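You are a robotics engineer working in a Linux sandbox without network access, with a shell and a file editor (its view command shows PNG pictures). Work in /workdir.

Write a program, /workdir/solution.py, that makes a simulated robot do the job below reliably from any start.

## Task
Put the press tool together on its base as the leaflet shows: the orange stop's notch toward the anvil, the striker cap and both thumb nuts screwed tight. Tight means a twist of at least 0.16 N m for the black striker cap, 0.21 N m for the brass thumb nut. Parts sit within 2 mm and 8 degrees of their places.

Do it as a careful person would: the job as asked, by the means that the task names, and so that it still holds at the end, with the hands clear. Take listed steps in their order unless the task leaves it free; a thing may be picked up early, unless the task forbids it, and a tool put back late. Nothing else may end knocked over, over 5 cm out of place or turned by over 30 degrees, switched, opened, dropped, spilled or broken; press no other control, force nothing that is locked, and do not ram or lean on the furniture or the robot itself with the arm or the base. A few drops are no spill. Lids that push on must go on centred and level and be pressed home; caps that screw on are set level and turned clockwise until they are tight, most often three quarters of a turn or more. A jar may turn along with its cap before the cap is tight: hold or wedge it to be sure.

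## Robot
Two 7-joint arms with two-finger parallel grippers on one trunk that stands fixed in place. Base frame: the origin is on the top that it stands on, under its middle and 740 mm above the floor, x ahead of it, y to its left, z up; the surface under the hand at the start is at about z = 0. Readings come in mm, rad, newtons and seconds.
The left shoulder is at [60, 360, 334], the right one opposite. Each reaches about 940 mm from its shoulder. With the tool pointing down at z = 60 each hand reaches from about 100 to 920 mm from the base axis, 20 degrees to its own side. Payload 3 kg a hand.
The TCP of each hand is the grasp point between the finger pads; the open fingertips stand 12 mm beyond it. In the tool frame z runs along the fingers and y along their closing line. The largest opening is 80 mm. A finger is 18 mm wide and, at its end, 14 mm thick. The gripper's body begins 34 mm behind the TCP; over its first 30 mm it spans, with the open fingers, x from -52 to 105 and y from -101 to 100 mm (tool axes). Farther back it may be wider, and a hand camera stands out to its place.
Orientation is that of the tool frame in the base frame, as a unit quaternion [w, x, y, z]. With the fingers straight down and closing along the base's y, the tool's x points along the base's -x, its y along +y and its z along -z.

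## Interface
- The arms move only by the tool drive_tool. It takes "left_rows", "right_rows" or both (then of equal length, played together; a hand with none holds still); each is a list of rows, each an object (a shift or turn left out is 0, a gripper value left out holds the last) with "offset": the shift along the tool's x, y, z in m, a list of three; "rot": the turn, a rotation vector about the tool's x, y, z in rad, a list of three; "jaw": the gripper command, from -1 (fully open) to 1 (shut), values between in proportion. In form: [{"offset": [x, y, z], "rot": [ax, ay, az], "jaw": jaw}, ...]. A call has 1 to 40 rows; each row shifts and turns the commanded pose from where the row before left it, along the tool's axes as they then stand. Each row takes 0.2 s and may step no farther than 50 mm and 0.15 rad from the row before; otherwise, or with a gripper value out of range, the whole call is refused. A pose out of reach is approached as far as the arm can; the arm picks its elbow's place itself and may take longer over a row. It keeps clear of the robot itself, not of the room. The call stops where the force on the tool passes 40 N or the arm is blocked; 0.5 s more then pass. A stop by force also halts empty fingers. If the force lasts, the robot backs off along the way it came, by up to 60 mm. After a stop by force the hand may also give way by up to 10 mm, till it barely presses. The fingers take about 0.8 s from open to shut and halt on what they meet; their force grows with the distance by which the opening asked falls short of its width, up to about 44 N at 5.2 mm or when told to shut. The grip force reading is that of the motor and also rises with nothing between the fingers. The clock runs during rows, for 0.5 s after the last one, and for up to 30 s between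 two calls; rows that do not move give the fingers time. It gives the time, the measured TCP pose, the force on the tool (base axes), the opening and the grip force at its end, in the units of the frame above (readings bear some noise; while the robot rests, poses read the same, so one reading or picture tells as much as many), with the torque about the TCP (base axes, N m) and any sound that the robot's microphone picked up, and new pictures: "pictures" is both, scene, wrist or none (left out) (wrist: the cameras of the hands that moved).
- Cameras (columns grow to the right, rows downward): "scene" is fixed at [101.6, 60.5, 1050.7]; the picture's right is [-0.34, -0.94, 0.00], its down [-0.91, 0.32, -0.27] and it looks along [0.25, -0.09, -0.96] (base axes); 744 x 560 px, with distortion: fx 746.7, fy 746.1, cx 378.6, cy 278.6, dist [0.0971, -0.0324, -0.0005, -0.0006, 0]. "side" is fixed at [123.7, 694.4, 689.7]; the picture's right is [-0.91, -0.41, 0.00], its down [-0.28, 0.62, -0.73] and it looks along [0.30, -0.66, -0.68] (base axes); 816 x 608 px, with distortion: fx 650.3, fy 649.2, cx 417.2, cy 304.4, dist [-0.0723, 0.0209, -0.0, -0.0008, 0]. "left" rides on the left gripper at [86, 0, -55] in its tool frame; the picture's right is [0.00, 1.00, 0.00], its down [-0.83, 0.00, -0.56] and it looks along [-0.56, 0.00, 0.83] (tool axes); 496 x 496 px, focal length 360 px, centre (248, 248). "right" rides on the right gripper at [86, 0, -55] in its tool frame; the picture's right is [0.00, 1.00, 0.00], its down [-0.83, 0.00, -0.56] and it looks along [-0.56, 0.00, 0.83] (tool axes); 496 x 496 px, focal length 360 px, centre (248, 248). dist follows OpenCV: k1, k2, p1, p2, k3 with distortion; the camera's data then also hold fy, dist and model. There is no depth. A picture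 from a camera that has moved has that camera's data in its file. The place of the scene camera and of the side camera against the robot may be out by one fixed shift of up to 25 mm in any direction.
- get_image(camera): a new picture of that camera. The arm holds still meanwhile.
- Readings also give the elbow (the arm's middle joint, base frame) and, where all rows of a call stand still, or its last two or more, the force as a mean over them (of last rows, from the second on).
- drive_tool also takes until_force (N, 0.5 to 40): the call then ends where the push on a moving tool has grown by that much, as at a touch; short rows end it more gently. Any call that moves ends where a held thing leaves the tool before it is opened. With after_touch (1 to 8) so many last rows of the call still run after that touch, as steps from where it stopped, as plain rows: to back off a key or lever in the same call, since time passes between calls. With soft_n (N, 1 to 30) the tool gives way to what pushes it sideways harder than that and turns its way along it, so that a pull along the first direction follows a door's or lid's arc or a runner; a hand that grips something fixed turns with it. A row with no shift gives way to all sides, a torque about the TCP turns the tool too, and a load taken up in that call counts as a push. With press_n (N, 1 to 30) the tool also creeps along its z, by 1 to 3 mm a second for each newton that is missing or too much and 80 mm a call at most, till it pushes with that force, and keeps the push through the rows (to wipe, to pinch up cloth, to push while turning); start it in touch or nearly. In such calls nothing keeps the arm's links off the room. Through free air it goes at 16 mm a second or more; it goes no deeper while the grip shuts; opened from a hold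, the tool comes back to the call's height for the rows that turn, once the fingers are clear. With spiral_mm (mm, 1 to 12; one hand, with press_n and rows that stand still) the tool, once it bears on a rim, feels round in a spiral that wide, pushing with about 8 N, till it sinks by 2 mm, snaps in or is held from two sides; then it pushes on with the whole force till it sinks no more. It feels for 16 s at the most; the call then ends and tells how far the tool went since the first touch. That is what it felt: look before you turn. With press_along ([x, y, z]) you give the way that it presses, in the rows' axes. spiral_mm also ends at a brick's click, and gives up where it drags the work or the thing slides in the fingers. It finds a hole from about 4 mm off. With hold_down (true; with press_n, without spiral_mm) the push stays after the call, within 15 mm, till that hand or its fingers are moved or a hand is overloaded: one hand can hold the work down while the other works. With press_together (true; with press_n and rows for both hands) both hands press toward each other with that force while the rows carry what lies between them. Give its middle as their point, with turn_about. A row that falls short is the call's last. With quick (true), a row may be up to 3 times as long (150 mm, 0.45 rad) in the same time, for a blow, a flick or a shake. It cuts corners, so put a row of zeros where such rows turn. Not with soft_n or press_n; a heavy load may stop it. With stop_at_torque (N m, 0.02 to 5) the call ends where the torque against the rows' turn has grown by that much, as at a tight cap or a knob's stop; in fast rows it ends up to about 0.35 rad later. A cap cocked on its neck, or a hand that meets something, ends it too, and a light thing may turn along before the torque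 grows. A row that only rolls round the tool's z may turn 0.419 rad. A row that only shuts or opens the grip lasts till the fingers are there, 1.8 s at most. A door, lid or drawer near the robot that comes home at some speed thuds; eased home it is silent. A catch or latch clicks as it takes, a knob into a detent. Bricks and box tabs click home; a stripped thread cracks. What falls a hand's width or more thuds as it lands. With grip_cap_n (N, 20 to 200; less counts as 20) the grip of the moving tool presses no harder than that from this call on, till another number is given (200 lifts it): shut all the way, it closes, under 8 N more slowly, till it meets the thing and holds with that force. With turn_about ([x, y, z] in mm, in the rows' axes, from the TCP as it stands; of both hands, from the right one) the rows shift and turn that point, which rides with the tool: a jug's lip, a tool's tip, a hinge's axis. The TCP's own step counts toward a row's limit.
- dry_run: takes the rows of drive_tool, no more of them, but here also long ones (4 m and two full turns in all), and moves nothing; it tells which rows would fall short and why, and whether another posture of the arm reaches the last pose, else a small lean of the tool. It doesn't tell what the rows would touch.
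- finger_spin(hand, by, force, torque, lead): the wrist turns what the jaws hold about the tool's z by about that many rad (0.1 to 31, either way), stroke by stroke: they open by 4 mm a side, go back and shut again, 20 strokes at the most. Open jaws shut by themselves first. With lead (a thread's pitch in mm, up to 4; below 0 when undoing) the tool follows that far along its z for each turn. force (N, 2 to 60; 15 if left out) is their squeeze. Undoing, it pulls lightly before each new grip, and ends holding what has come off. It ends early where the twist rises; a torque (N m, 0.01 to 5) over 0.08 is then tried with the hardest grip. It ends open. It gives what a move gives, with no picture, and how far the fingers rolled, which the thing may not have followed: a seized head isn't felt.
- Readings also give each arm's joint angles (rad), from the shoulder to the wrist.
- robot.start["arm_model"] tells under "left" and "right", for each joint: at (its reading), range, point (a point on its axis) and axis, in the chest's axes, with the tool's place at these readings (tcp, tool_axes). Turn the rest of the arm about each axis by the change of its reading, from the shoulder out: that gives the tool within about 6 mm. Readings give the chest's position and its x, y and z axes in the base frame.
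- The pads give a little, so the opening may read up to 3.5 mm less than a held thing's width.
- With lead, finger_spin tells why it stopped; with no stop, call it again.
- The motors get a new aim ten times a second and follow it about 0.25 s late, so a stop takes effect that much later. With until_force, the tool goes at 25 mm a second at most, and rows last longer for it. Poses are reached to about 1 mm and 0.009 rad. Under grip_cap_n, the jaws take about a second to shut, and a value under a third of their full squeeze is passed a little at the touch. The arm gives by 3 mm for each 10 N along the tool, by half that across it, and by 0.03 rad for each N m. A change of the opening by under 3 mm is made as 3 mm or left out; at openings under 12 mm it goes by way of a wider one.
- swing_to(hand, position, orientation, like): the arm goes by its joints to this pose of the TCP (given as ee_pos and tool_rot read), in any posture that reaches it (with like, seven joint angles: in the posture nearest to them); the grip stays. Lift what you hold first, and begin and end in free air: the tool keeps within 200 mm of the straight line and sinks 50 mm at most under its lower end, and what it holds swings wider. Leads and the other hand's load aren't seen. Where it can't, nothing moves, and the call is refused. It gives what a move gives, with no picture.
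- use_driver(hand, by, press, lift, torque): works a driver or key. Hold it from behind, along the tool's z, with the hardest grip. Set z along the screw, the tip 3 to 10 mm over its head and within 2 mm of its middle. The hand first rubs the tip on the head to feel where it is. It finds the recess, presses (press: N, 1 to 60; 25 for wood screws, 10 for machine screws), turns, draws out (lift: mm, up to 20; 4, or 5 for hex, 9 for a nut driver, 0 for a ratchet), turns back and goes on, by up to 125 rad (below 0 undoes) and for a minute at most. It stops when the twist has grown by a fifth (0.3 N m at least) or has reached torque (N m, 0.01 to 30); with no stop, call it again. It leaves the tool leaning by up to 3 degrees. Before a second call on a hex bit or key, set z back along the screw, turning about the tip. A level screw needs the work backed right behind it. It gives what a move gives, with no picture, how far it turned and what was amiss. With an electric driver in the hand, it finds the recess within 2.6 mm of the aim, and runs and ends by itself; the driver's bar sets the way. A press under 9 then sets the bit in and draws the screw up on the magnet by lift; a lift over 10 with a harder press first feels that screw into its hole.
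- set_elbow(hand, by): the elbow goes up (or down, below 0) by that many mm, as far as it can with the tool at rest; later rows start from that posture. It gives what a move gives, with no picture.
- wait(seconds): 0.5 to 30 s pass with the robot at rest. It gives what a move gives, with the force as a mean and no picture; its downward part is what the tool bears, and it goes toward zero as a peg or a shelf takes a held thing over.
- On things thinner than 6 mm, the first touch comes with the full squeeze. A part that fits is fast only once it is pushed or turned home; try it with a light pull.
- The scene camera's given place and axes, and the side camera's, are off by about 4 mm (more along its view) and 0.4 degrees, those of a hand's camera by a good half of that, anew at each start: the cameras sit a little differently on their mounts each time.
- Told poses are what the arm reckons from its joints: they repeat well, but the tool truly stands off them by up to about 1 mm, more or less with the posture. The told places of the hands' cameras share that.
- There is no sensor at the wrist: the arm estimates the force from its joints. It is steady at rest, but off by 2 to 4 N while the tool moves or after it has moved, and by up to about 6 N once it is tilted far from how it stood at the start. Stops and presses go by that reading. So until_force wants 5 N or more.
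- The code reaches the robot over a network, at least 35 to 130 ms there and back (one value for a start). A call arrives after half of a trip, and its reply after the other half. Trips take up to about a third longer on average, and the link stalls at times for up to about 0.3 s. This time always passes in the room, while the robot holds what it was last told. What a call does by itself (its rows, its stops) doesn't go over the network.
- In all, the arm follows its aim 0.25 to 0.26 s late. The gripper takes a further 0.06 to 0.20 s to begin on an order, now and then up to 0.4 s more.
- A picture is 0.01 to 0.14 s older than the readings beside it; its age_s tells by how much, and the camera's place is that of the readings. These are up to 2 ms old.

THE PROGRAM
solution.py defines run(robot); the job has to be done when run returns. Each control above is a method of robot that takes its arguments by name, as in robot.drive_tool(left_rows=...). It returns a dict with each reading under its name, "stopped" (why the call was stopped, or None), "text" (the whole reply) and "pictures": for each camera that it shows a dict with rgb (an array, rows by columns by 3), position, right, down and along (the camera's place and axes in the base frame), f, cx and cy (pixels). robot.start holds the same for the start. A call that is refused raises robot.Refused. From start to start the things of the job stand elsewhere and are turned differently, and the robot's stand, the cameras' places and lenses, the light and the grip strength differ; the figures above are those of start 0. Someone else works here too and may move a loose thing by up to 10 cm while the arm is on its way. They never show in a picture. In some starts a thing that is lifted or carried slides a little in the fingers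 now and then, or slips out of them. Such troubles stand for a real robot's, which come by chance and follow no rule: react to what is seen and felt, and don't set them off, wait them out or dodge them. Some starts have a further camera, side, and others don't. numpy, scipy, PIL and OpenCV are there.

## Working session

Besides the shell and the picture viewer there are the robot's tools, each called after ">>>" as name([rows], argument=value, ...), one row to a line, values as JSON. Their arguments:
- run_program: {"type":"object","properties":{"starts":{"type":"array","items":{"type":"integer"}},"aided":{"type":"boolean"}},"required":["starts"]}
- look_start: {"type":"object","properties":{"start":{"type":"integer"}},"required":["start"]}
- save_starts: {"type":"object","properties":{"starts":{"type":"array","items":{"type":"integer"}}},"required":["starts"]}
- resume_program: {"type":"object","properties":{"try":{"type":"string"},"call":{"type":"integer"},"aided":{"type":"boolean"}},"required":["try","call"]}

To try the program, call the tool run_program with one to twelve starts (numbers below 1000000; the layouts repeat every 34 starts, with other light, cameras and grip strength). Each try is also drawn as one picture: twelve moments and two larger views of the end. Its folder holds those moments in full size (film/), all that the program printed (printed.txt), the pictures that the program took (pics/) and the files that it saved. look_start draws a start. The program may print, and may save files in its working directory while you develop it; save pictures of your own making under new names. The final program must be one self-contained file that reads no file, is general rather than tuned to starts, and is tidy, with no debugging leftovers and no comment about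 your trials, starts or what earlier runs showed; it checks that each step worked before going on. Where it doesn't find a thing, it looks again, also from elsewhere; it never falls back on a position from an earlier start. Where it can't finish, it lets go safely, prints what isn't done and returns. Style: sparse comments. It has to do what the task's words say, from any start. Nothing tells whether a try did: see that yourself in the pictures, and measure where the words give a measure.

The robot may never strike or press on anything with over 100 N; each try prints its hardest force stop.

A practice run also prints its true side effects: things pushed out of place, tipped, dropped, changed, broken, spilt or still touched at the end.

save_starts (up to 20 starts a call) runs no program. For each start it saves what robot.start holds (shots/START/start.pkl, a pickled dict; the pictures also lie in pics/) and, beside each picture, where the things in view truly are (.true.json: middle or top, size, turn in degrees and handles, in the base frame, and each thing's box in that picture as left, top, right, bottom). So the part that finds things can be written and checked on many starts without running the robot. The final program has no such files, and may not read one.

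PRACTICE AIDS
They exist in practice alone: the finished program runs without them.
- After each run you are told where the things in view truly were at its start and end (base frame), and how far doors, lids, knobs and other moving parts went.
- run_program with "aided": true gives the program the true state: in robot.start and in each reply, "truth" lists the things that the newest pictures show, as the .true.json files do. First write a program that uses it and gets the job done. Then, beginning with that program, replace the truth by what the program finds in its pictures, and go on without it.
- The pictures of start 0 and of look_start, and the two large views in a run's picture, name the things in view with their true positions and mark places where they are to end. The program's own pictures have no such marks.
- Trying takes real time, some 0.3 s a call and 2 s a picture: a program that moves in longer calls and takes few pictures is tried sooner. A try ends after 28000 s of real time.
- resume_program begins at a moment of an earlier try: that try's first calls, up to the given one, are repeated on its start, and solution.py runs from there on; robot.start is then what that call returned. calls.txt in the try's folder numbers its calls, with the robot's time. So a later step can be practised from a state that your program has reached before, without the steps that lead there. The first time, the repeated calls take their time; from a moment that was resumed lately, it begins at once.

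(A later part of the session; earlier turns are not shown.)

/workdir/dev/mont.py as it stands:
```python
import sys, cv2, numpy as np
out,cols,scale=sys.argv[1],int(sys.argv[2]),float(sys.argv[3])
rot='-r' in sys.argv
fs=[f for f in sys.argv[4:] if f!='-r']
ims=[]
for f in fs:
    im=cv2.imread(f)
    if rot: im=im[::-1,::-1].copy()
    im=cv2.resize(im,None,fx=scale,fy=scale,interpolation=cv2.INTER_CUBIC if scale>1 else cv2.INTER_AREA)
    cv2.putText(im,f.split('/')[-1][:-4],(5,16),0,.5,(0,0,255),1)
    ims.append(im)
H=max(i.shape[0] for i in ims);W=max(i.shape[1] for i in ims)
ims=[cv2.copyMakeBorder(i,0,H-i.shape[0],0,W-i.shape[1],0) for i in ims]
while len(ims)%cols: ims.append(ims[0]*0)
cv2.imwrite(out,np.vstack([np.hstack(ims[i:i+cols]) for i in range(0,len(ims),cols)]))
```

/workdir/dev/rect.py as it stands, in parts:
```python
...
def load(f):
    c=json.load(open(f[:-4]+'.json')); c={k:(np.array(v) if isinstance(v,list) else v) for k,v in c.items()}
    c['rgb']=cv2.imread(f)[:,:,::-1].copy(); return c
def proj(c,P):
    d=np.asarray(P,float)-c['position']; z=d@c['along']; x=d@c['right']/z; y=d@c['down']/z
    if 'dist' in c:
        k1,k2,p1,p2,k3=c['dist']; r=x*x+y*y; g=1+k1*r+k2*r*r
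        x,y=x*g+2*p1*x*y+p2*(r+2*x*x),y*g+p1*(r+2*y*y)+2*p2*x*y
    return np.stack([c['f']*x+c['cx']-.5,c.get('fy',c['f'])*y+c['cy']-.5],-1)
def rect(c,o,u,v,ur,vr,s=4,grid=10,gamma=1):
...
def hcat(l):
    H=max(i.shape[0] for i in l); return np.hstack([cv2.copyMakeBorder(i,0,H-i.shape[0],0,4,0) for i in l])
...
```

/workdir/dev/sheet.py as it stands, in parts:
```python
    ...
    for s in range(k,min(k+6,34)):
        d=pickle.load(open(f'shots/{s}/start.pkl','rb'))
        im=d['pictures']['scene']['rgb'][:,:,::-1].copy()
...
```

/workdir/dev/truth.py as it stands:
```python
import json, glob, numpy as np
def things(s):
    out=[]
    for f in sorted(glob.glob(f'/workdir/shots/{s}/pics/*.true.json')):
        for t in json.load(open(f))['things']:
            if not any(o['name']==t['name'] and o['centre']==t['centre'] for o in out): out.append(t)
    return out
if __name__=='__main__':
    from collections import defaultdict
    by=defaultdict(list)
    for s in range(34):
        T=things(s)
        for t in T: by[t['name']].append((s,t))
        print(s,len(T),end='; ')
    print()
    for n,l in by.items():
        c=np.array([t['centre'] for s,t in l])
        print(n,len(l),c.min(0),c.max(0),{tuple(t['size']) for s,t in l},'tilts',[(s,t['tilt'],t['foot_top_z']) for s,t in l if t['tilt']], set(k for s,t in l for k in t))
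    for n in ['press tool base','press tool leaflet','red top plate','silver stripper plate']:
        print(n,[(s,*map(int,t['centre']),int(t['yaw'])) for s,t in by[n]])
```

```bash
cd /workdir; d=$(ls -d runs/* | tail -1); cat $d/log.txt | cut -c1-700;  python3 dev/mont.py view/a.png 4 1 -r $(ls $d/pics/*_{left,right}.png | sort | grep -v 000_)
```

```text
move right [ 400. -400.  350.] -> [399.4, -399.7, 350.3] None [-2.3, 0.9, 0.1] [0.021, -0.677, -0.124, 2.648, -0.08, 1.166, -0.044] 2.5
move left [350. 150. 350.] -> [349.4, 150.6, 349.7] None [-0.9, 0.1, -0.2] [0.356, -0.635, 0.244, 2.609, 0.154, 1.154, 0.494] 4.1
move left [330. 100. 200.] -> [328.9, 99.5, 200.6] None [0.4, -1.1, 1.5] [0.393, -0.319, 0.405, 2.773, 0.209, 0.679, 0.611] 5.5
(0, 0, 0) 1 [329.0, 99.5, 200.7] [-0.003, 0.003, 1.0, -0.002] [0.7, -1.0, 1.6] 6.3
(0, 0, 0) 1 [329.0, 99.5, 200.7] [-0.004, 0.003, 1.0, -0.002] [0.7, -1.1, 1.5] 7.0
(0, 0, 0) 1 [329.0, 99.5, 200.7] [-0.004, 0.003, 1.0, -0.002] [0.7, -1.1, 1.6] 7.8
time: 7.8
left_ee_pos: [329.0, 99.5, 200.7]
left_tool_rot: [-0.004, 0.003, 1.0, -0.002]
left_ft_force: [0.7, -1.1, 1.6]
left_mean force: [0.65, -1.07, 1.54]
left_torque: [0.28, 0.17, -0.08]
left_finger_gap: 80.0
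left_grip_force: 0.0
left_joint angles: [0.394, -0.321, 0.405, 2.775, 0.211, 0.675, 0.607]
left_elbow: [22.1, 341.1, 658.0]
right_ee_pos: [400.1, -399.8, 349.9]
right_tool_rot: [0.0, 0.0, 1.0, 0.0]
right_ft_force: [-0.7, 1.4, -0.5]
right_mean force: [-0.75, 1.38, -0.35]
right_torque: [0.31, -0.17, -0.04]
right_finger_gap: 80.0
right_grip_force: 0.1
right_joint angles: [0.021, -0.672, -0.122, 2.644, -0.082, 1.168, -0.042]
right_elbow: [-73.0, -373.1, 632.1]
left joints allow a turn about the tool's z of: [4.538, -2.094]
chest position: [0.1, -0.1, 334.0]
chest axes: [[1.0, 0.0, 0.0], [0.0, 1.0, 0.0], [0.0, 0.0, 1.0]]
(1, 0, 0) 1 [329.0, 99.5, 200.7] [-0.004, 0.003, 1.0, -0.002] [0.6, -1.1, 1.5] 8.6
(1, 0, 0) 1 [327.9, 99.5, 200.6] [-0.003, 0.003, 1.0, -0.002] [0.2, -1.6, 1.8] 9.3
(1, 0, 0) 1 [327.0, 99.6, 200.7] [-0.003, 0.003, 1.0, -0.002] [0.3, -1.7, 1.8] 10.1
(-1, 0, 0) 1 [327.0, 99.6, 200.7] [-0.003, 0.003, 1.0, -0.002] [0.2, -1.7, 1.7] 10.9
(-1, 0, 0) 1 [328.8, 99.6, 200.7] [-0.003, 0.003, 1.0, -0.002] [0.3, -1.2, 1.7] 11.7
(-1, 0, 0) 1 [329.7, 99.5, 200.4] [-0.003, 0.003, 1.0, -0.002] [0.0, -1.0, 2.0] 12.4
(0, 0.5, 0) 1 [329.7, 99.5, 200.5] [-0.003, 0.003, 1.0, -0.002] [0.1, -1.0, 2.1] 13.2
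(0, 0.5, 0) 1 [329.6, 100.3, 200.5] [-0.003, 0.003, 1.0, -0.002] [0.1, -0.8, 2.1] 14.0
(0, 0.5, 0) 1 [329.6, 100.3, 200.4] [-0.003, 0.003, 1.0, -0.002] [0.2, -0.8, 1.9] 14.7
(0, 0.5, 0) 1 [329.6, 101.3, 200.6] [-0.003, 0.003, 1.0, -0.002] [-0.1, -0.5, 2.0] 15.5
(0, -0.5, 0) 1 [329.6, 101.3, 200.6] [-0.003, 0.003, 1.0, -0.002] [-0.1, -0.6, 2.0] 16.3
(0, -0.5, 0) 1 [329.6, 100.2, 200.4] [-0.003, 0.003, 1.0, -0.002] [-0.2, -0.7, 1.8] 17.1
(0, -0.5, 0) 1 [329.6, 100.3, 200.5] [-0.003, 0.003, 1.0, -0.002] [-0.2, -0.7, 1.9] 17.8
(0, -0.5, 0) 1 [329.6, 99.4, 200.3] [-0.004, 0.003, 1.0, -0.002] [0.0, -0.3, 1.5] 18.6
(0, 0, 1) 1 [329.6, 99.3, 199.5] [-0.004, 0.003, 1.0, -0.002] [0.4, -0.7, 1.4] 19.4
(0, 0, 1) 1 [329.6, 99.1, 198.3] [-0.004, 0.003, 1.0, -0.002] [0.5, -0.4, 1.6] 20.1
(0, 0, 1) 1 [329.6, 99.4, 197.3] [-0.003, 0.003, 1.0, -0.002] [0.6, -0.2, 1.4] 20.9
(0, 0, 10) 1 [329.3, 99.5, 186.9] [-0.003, 0.003, 1.0, -0.002] [-0.4, -1.0, 1.0] 21.7
(0, 0, 10) 1 [329.5, 99.4, 177.5] [-0.003, 0.003, 1.0, -0.002] [0.3, -0.1, 2.5] 22.4
(0, 0, -10) 1 [329.2, 99.7, 187.7] [-0.003, 0.003, 1.0, -0.003] [0.6, 0.5, 1.4] 23.2
(0, 0, -10) 1 [329.3, 99.3, 197.9] [-0.003, 0.003, 1.0, -0.002] [-0.4, 0.2, 1.9] 24.0
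(0, 0, 0) 1 [329.3, 99.4, 197.7] [-0.004, 0.003, 1.0, -0.002] [-0.4, 0.2, 1.9] 24.8
time: 27.4
left_ee_pos: [329.3, 99.4, 197.7]
left_tool_rot: [-0.003, 0.003, 1.0, -0.002]
left_ft_force: [-0.4, 0.2, 1.8]
left_mean force: [-0.38, 0.22, 1.86]
left_torque: [0.04, 0.09, 0.06]
left_finger_gap: 80.0
left_grip_force: 0.0
left_joint angles: [0.391, -0.311, 0.407, 2.777, 0.209, 0.665, 0.609]
left_elbow: [24.9, 339.2, 658.0]
right_ee_pos: [400.1, -399.8, 349.9]
right_tool_rot: [0.0, 0.0, 1.0, 0.0]
right_ft_force: [-0.8, 1.6, -0.4]
right_mean force: [-0.89, 1.58, -0.33]
right_torque: [0.29, -0.18, -0.03]
right_finger_gap: 80.0
right_grip_force: 0.0
right_joint angles: [0.021, -0.672, -0.122, 2.644, -0.082, 1.168, -0.042]
right_elbow: [-73.0, -373.0, 632.1]
chest position: [0.1, -0.1, 334.0]
chest axes: [[1.0, 0.0, 0.0], [0.0, 1.0, 0.0], [0.0, 0.0, 1.0]]
{'stopped': None, 'text': 'left hand would fall short: row 2, 3 (row 2: joint 4 at its end (1 is at the shoulder); short by 163.0 mm and 0.0 rad; no clear posture reaches the last pose from here)', 'left hand would fall short': 'row 2, 3 (row 2: joint 4 at its end (1 is at the shoulder); short by 163.0 mm and 0.0 rad; no clear posture reaches the last pose from here)', 'pictures': {}}
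{'stopped': None, 'text': 'every row is in reach', 'every row is in reach': '', 'pictures': {}}
{'stopped': None, 'text': 'left hand would fall short: row 2, 3 (row 2: the arm would meet the other arm; short by 159.0 mm and 0.0 rad; no clear posture reaches the last pose from here)', 'left hand would fall short': 'row 2, 3 (row 2: the arm would meet the other arm; short by 159.0 mm and 0.0 rad; no clear posture reaches the last pose from here)', 'pictures': {}}
{'stopped': None, 'text': "left hand would fall short: row 1 (row 1: the arm would meet the robot's body; short by 64.0 mm and 0.0 rad; no clear posture reaches the last pose from here; it does with the tool turned by [-0.524, 0.0, 0.0] rad about the base axes)", 'left hand would fall short': "row 1 (row 1: the arm would meet the robot's body; short by 64.0 mm and 0.0 rad; no clear posture reaches the last pose from here; it does with the tool turned by [-0.524, 0.0, 0.0] rad about the base axes)", 'pictures': {}}
{'stopped': None, 'text': "left hand would fall short: row 1, 2, 3 (row 1: the arm would meet the robot's body; short by 0.0 mm and 0.855 rad; another posture of the arm reaches the last pose)", 'left hand would fall short': "row 1, 2, 3 (row 1: the arm would meet the robot's body; short by 0.0 mm and 0.855 rad; another posture of the arm reaches the last pose)", 'pictures': {}}
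move left [400. 200. 300.] -> [399.6, 200.5, 300.8] None [-0.7, -0.9, 0.3] [0.253, -0.504, 0.18, 2.651, 0.105, 0.993, 0.354] 29.1
move left [350. 200. 300.] -> [350.3, 200.1, 299.1] None [-1.4, -1.5, 5.0] [0.96, -0.489, -0.658, 2.567, 0.192, 1.335, -2.264] 33.6
move left [400. 200. 400.] -> [399.1, 199.7, 400.3] None [0.9, 0.5, 0.6] [0.67, -0.75, -0.435, 2.649, 0.436, 1.021, -1.48] 35.8
move left [250. -50. 400.] -> [248.9, -50.1, 401.1] None [-1.9, -0.2, 1.3] [0.93, -0.48, 0.103, 2.457, 0.445, 0.942, -1.1] 38.2
move left [400. 300. 400.] -> [400.6, 301.2, 400.9] None [-0.7, -1.8, 2.5] [0.077, -0.684, 0.075, 2.524, 0.054, 1.299, 0.122] 41.7
move right [ 400. -300.  350.] -> [399.7, -368.1, 349.6] stopped in row 8 (right hand): the arm was blocked (forearm on something outside); the commanded pose is now the measured one [-0.3, 0.6, -0.9] [0.206, -0.703, -0.314, 2.658, 0.047, 1.159, -0.806] 44.8
move right [ 400. -300.  350.] -> [400.3, -300.0, 349.8] None [-0.9, 1.7, -0.6] [0.063, -0.66, 0.101, 2.637, 0.065, 1.162, 0.119] 46.9
move right [ 400. -300.  350.] -> [400.4, -300.3, 349.5] None [-0.5, 1.9, 0.6] [-0.456, -0.794, 0.808, 2.604, -0.058, 1.21, 1.684] 49.8
move right [ 400. -300.  350.] -> [400.3, -300.0, 350.5] None [0.9, 2.0, 1.0] [0.08, -0.66, 0.084, 2.635, 0.054, 1.164, 0.119] 52.9
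move right [  60. -700.  350.] -> [270.2, -449.3, 350.0] stopped in row 7 (right hand): the force on the tool passed its limit at 40 N (the readings are from after the stop); the commanded pose is now the measured one [-0.9, 1.1, -0.1] [-0.143, -1.169, -0.213, 2.88, -0.188, 1.415, -0.211] 54.8
refused it found no way there; nothing moved
```

View /workdir/view/a.png

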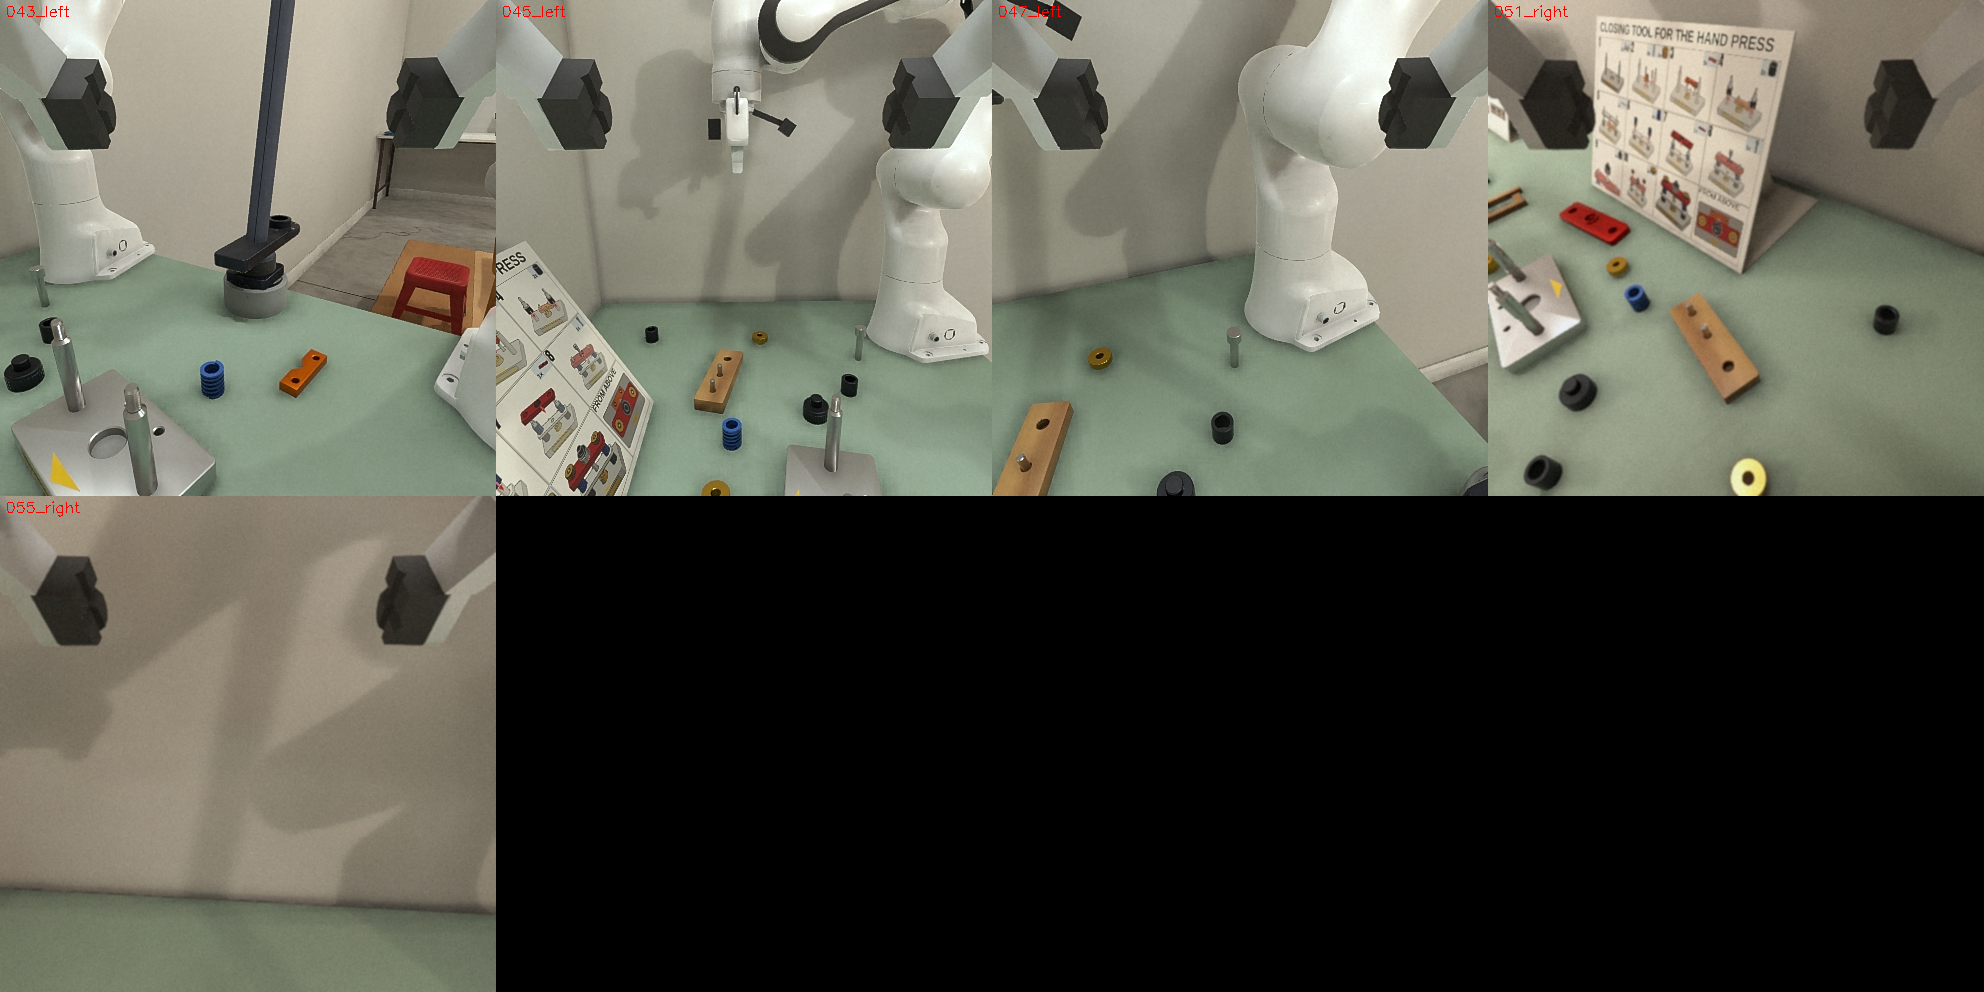

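View /workdir/runs/006_start5/film.png

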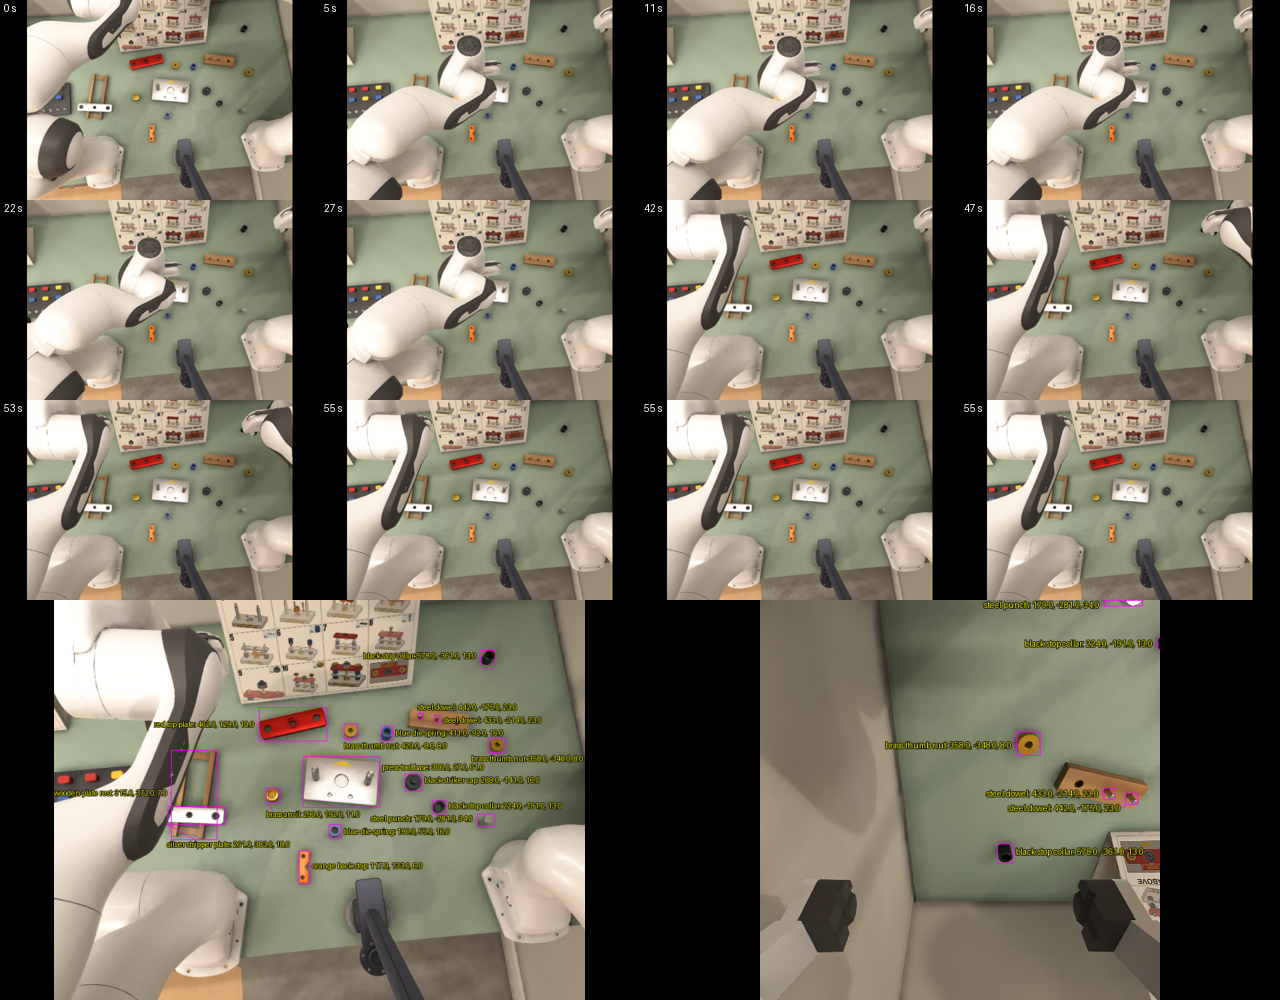

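```bash
cd /workdir; cat > /tmp/w.py <<'E'
import sys; sys.path.insert(0,'dev')
from rect import *
import pickle
ims=[]
for s in range(34):
    d=pickle.load(open(f'shots/{s}/start.pkl','rb'))
    c=d['pictures']['scene']
    a=np.arange(-700,1150,5.);b=np.arange(-950,150,5.)
    P=np.stack(np.broadcast_arrays(-b[:,None],-a[None,:],0.),-1)
    m=proj(c,P).astype(np.float32)
    dd=P-c['position']; bad=(dd@c['along'])/np.linalg.norm(dd,axis=-1)<.52
    m[bad]=-100
    im=cv2.remap(c['rgb'][:,:,::-1],m[...,0],m[...,1],cv2.INTER_LINEAR)
    for y in (-500,-600,-700,-800,-900,-1000): cv2.line(im,(int((-y+700)/5),0),(int((-y+700)/5),220),(0,255,255) if y%200 else (255,0,0),1)
    for x in (700,800,0): cv2.line(im,(0,int((950-x)/5)),(370,int((950-x)/5)),(0,255,255),1)
    cv2.putText(im,str(s),(5,20),0,.6,(0,0,255),2)
    ims.append(im)
ims.append(ims[0]*0)
cv2.imwrite('view/a.png',np.vstack([np.hstack(ims[i:i+5]) for i in range(0,35,5)]))
E
python3 /tmp/w.py
```

```text
(no output)
```

View /workdir/view/a.png

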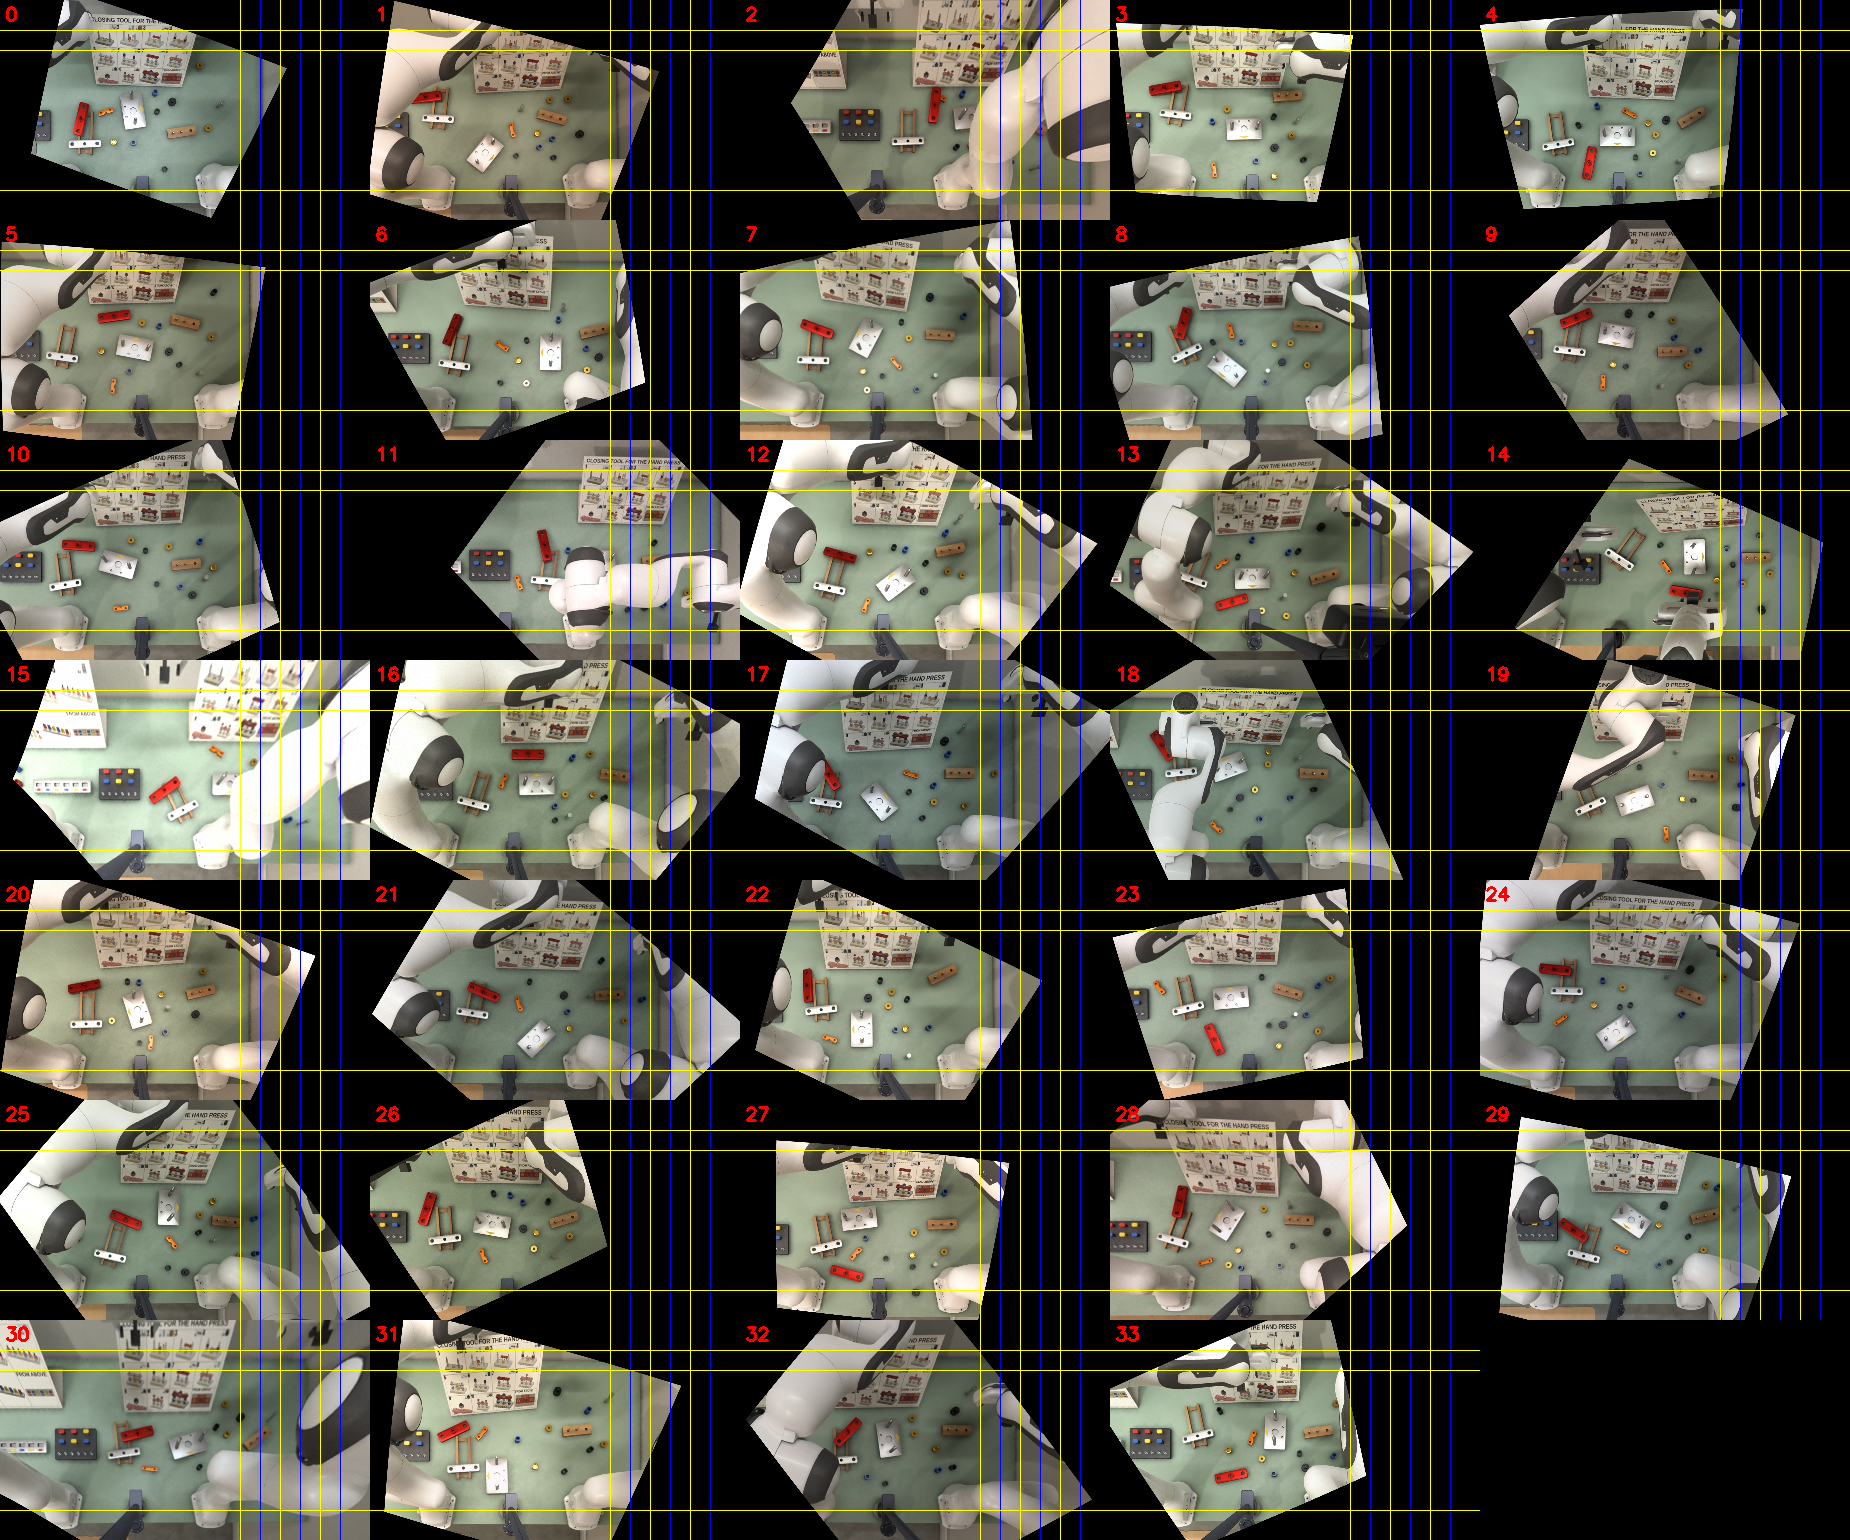

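```bash
cd /workdir; cat > /tmp/c.py <<'E'
import sys; sys.path.insert(0,'dev')
from rect import *
from truth import things
import pickle
from collections import defaultdict
np.set_printoptions(precision=2,suppress=True,linewidth=200)
def lc(rgb):
    l=np.log(cv2.GaussianBlur(rgb.astype(np.float32),(0,0),.8)+8); return np.dstack([l[...,0]-l[...,1],l[...,2]-l[...,1],l[...,1]])
tab=defaultdict(list); par=defaultdict(list)
for s in range(34):
    d=pickle.load(open(f'shots/{s}/start.pkl','rb'))
    for n,c in d['pictures'].items():
        L=lc(c['rgb']); H,W=L.shape[:2]
        g=np.stack(np.meshgrid(np.arange(50,720,8.),np.arange(-480,450,8.),[0]),-1).reshape(-1,3)
        g=g[(g-c['position'])@c['along']>50]
        m=proj(c,g).round().astype(int); m=m[(m[:,0]>=0)&(m[:,0]<W)&(m[:,1]>=0)&(m[:,1]<H)]
        v=L[m[:,1],m[:,0]]
        gr=-(v[:,0]+v[:,1])/2
        k=(gr>.08)&(abs(v[:,0]-v[:,1])<.25)
        if k.sum()<50: print(s,n,'no table',k.sum(),len(v)); continue
        t=np.median(v[k],0); tab[n].append(np.r_[t,np.percentile(v[k,:2]-t[:2],[5,95],axis=0).T.ravel(),k.mean()])
        for th in json.load(open(f'shots/{s}/pics/000_{n}.true.json'))['things']:
            if 'box' not in th or th['size'][0]>50: continue
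            x0,y0,x1,y1=th['box']; 
            if x0<0 or y0<0 or x1>=W or y1>=H: continue
            w,h=x1-x0,y1-y0
            q=L[y0+h//4:y1-h//4,x0+w//4:x1-w//4].reshape(-1,3)
            par[th['name']].append(np.median(q,0)-t)
for n,l in tab.items(): print(n); print(np.percentile(l,[0,10,50,90,100],axis=0))
for n,l in par.items(): print(n,len(l),*np.percentile(l,[2,15,50,85,98],axis=0).T)
E
python3 /tmp/c.py
```

```text
7 left no table 6 1272
15 right no table 49 589
17 left no table 16 1581
29 left no table 1 988
31 left no table 7 1289
scene
[[-0.14 -0.21  4.66 -0.02  0.01 -0.04  0.01  0.36]
 [-0.13 -0.19  4.81 -0.02  0.01 -0.04  0.02  0.51]
 [-0.09 -0.15  4.98 -0.01  0.02 -0.03  0.02  0.61]
 [-0.04 -0.1   5.13 -0.01  0.02 -0.02  0.02  0.66]
 [ 0.   -0.08  5.43 -0.01  0.03 -0.01  0.02  0.7 ]]
right
[[-0.19 -0.23  4.57 -0.02  0.01 -0.05  0.01  0.11]
 [-0.13 -0.21  4.7  -0.02  0.01 -0.03  0.02  0.51]
 [-0.09 -0.17  4.89 -0.01  0.02 -0.02  0.02  0.63]
 [-0.05 -0.11  4.99 -0.01  0.03 -0.01  0.03  0.78]
 [ 0.   -0.08  5.03 -0.01  0.05 -0.01  0.04  0.88]]
left
[[-0.13 -0.21  4.65 -0.02  0.01 -0.03  0.01  0.17]
 [-0.13 -0.18  4.91 -0.02  0.01 -0.03  0.01  0.23]
 [-0.08 -0.15  5.02 -0.01  0.01 -0.02  0.01  0.41]
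 [-0.05 -0.11  5.13 -0.01  0.02 -0.01  0.02  0.72]
 [-0.02 -0.08  5.21 -0.01  0.02 -0.01  0.03  0.91]]
side
[[-0.17 -0.22  4.81 -0.02  0.01 -0.04  0.01  0.41]
 [-0.13 -0.19  4.87 -0.02  0.01 -0.03  0.01  0.5 ]
 [-0.08 -0.16  4.99 -0.01  0.02 -0.02  0.02  0.62]
 [-0.04 -0.11  5.09 -0.01  0.02 -0.02  0.02  0.67]
 [-0.01 -0.06  5.32 -0.01  0.08 -0.01  0.03  0.69]]
brass anvil 66 [0.1  0.18 0.33 0.37 0.39] [-1.09 -1.04 -0.9  -0.57 -0.14] [-0.76 -0.63 -0.44  0.36  0.54]
steel dowel 158 [0.15 0.23 0.33 0.38 0.4 ] [-0.36 -0.29 -0.2  -0.05  0.08] [-0.87 -0.75 -0.62 -0.27  0.05]
black stop collar 147 [-0.02  0.01  0.02  0.04  0.06] [0.03 0.05 0.07 0.09 0.11] [-1.79 -1.6  -1.39 -0.76 -0.53]
blue die spring 147 [-0.39 -0.36 -0.29 -0.07 -0.  ] [0.22 0.39 0.58 0.62 0.64] [-1.4  -1.24 -1.06 -0.69 -0.49]
steel punch 81 [-0.02 -0.01  0.01  0.09  0.14] [-0.03 -0.02  0.    0.06  0.13] [-0.61 -0.47 -0.32 -0.03  0.55]
black striker cap 75 [0.04 0.06 0.08 0.09 0.12] [0.06 0.1  0.14 0.17 0.19] [-1.87 -1.72 -1.38 -0.88 -0.62]
brass thumb nut 145 [0.11 0.31 0.36 0.37 0.39] [-0.93 -0.9  -0.84 -0.76 -0.27] [-0.8  -0.65 -0.43 -0.04  0.45]
yellow flat plunger 3 [0.28 0.29 0.29 0.3  0.3 ] [-0.99 -0.97 -0.92 -0.85 -0.83] [0.15 0.15 0.15 0.17 0.18]
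```

```bash
cd /workdir; python3 - <<'E'
import sys; sys.path.insert(0,'dev')
from rect import *
d='runs/006_start5/pics/'
c=load(d+'043_left.png'); c2=load(d+'047_left.png'); c3=load(d+'045_left.png')
import pickle
s=pickle.load(open('shots/4/start.pkl','rb'))['pictures']['side']
def dirs(c,o):
    v=c['position'][:2]-np.array(o[:2]); v/=np.linalg.norm(v); print(v); return (-v[1],v[0],0)
a=rect(c,(0,0,0),dirs(c,(0,0)),(0,0,-1),(-120,120),(-420,40),1.8,grid=20,gamma=.7)
b=rect(s,(0,0,0),(1,0,0),(0,0,-1),(-120,120),(-420,40),1.8,grid=20,gamma=.7)
e=rect(c3,(60,-360,0),(1,0,0),(0,0,-1),(-180,120),(-420,40),1.8,grid=20,gamma=.9)
s=pickle.load(open('shots/0/start.pkl','rb'))['pictures']['scene']
f=rect(s,(60,-360,0),(0,-1,0),(-1,0,0),(-140,100),(-120,200),1.8,grid=20)
cv2.imwrite('view/a.png',hcat([a,b,e,f]))
E
```

```text
[0.86705821 0.49820685]
```

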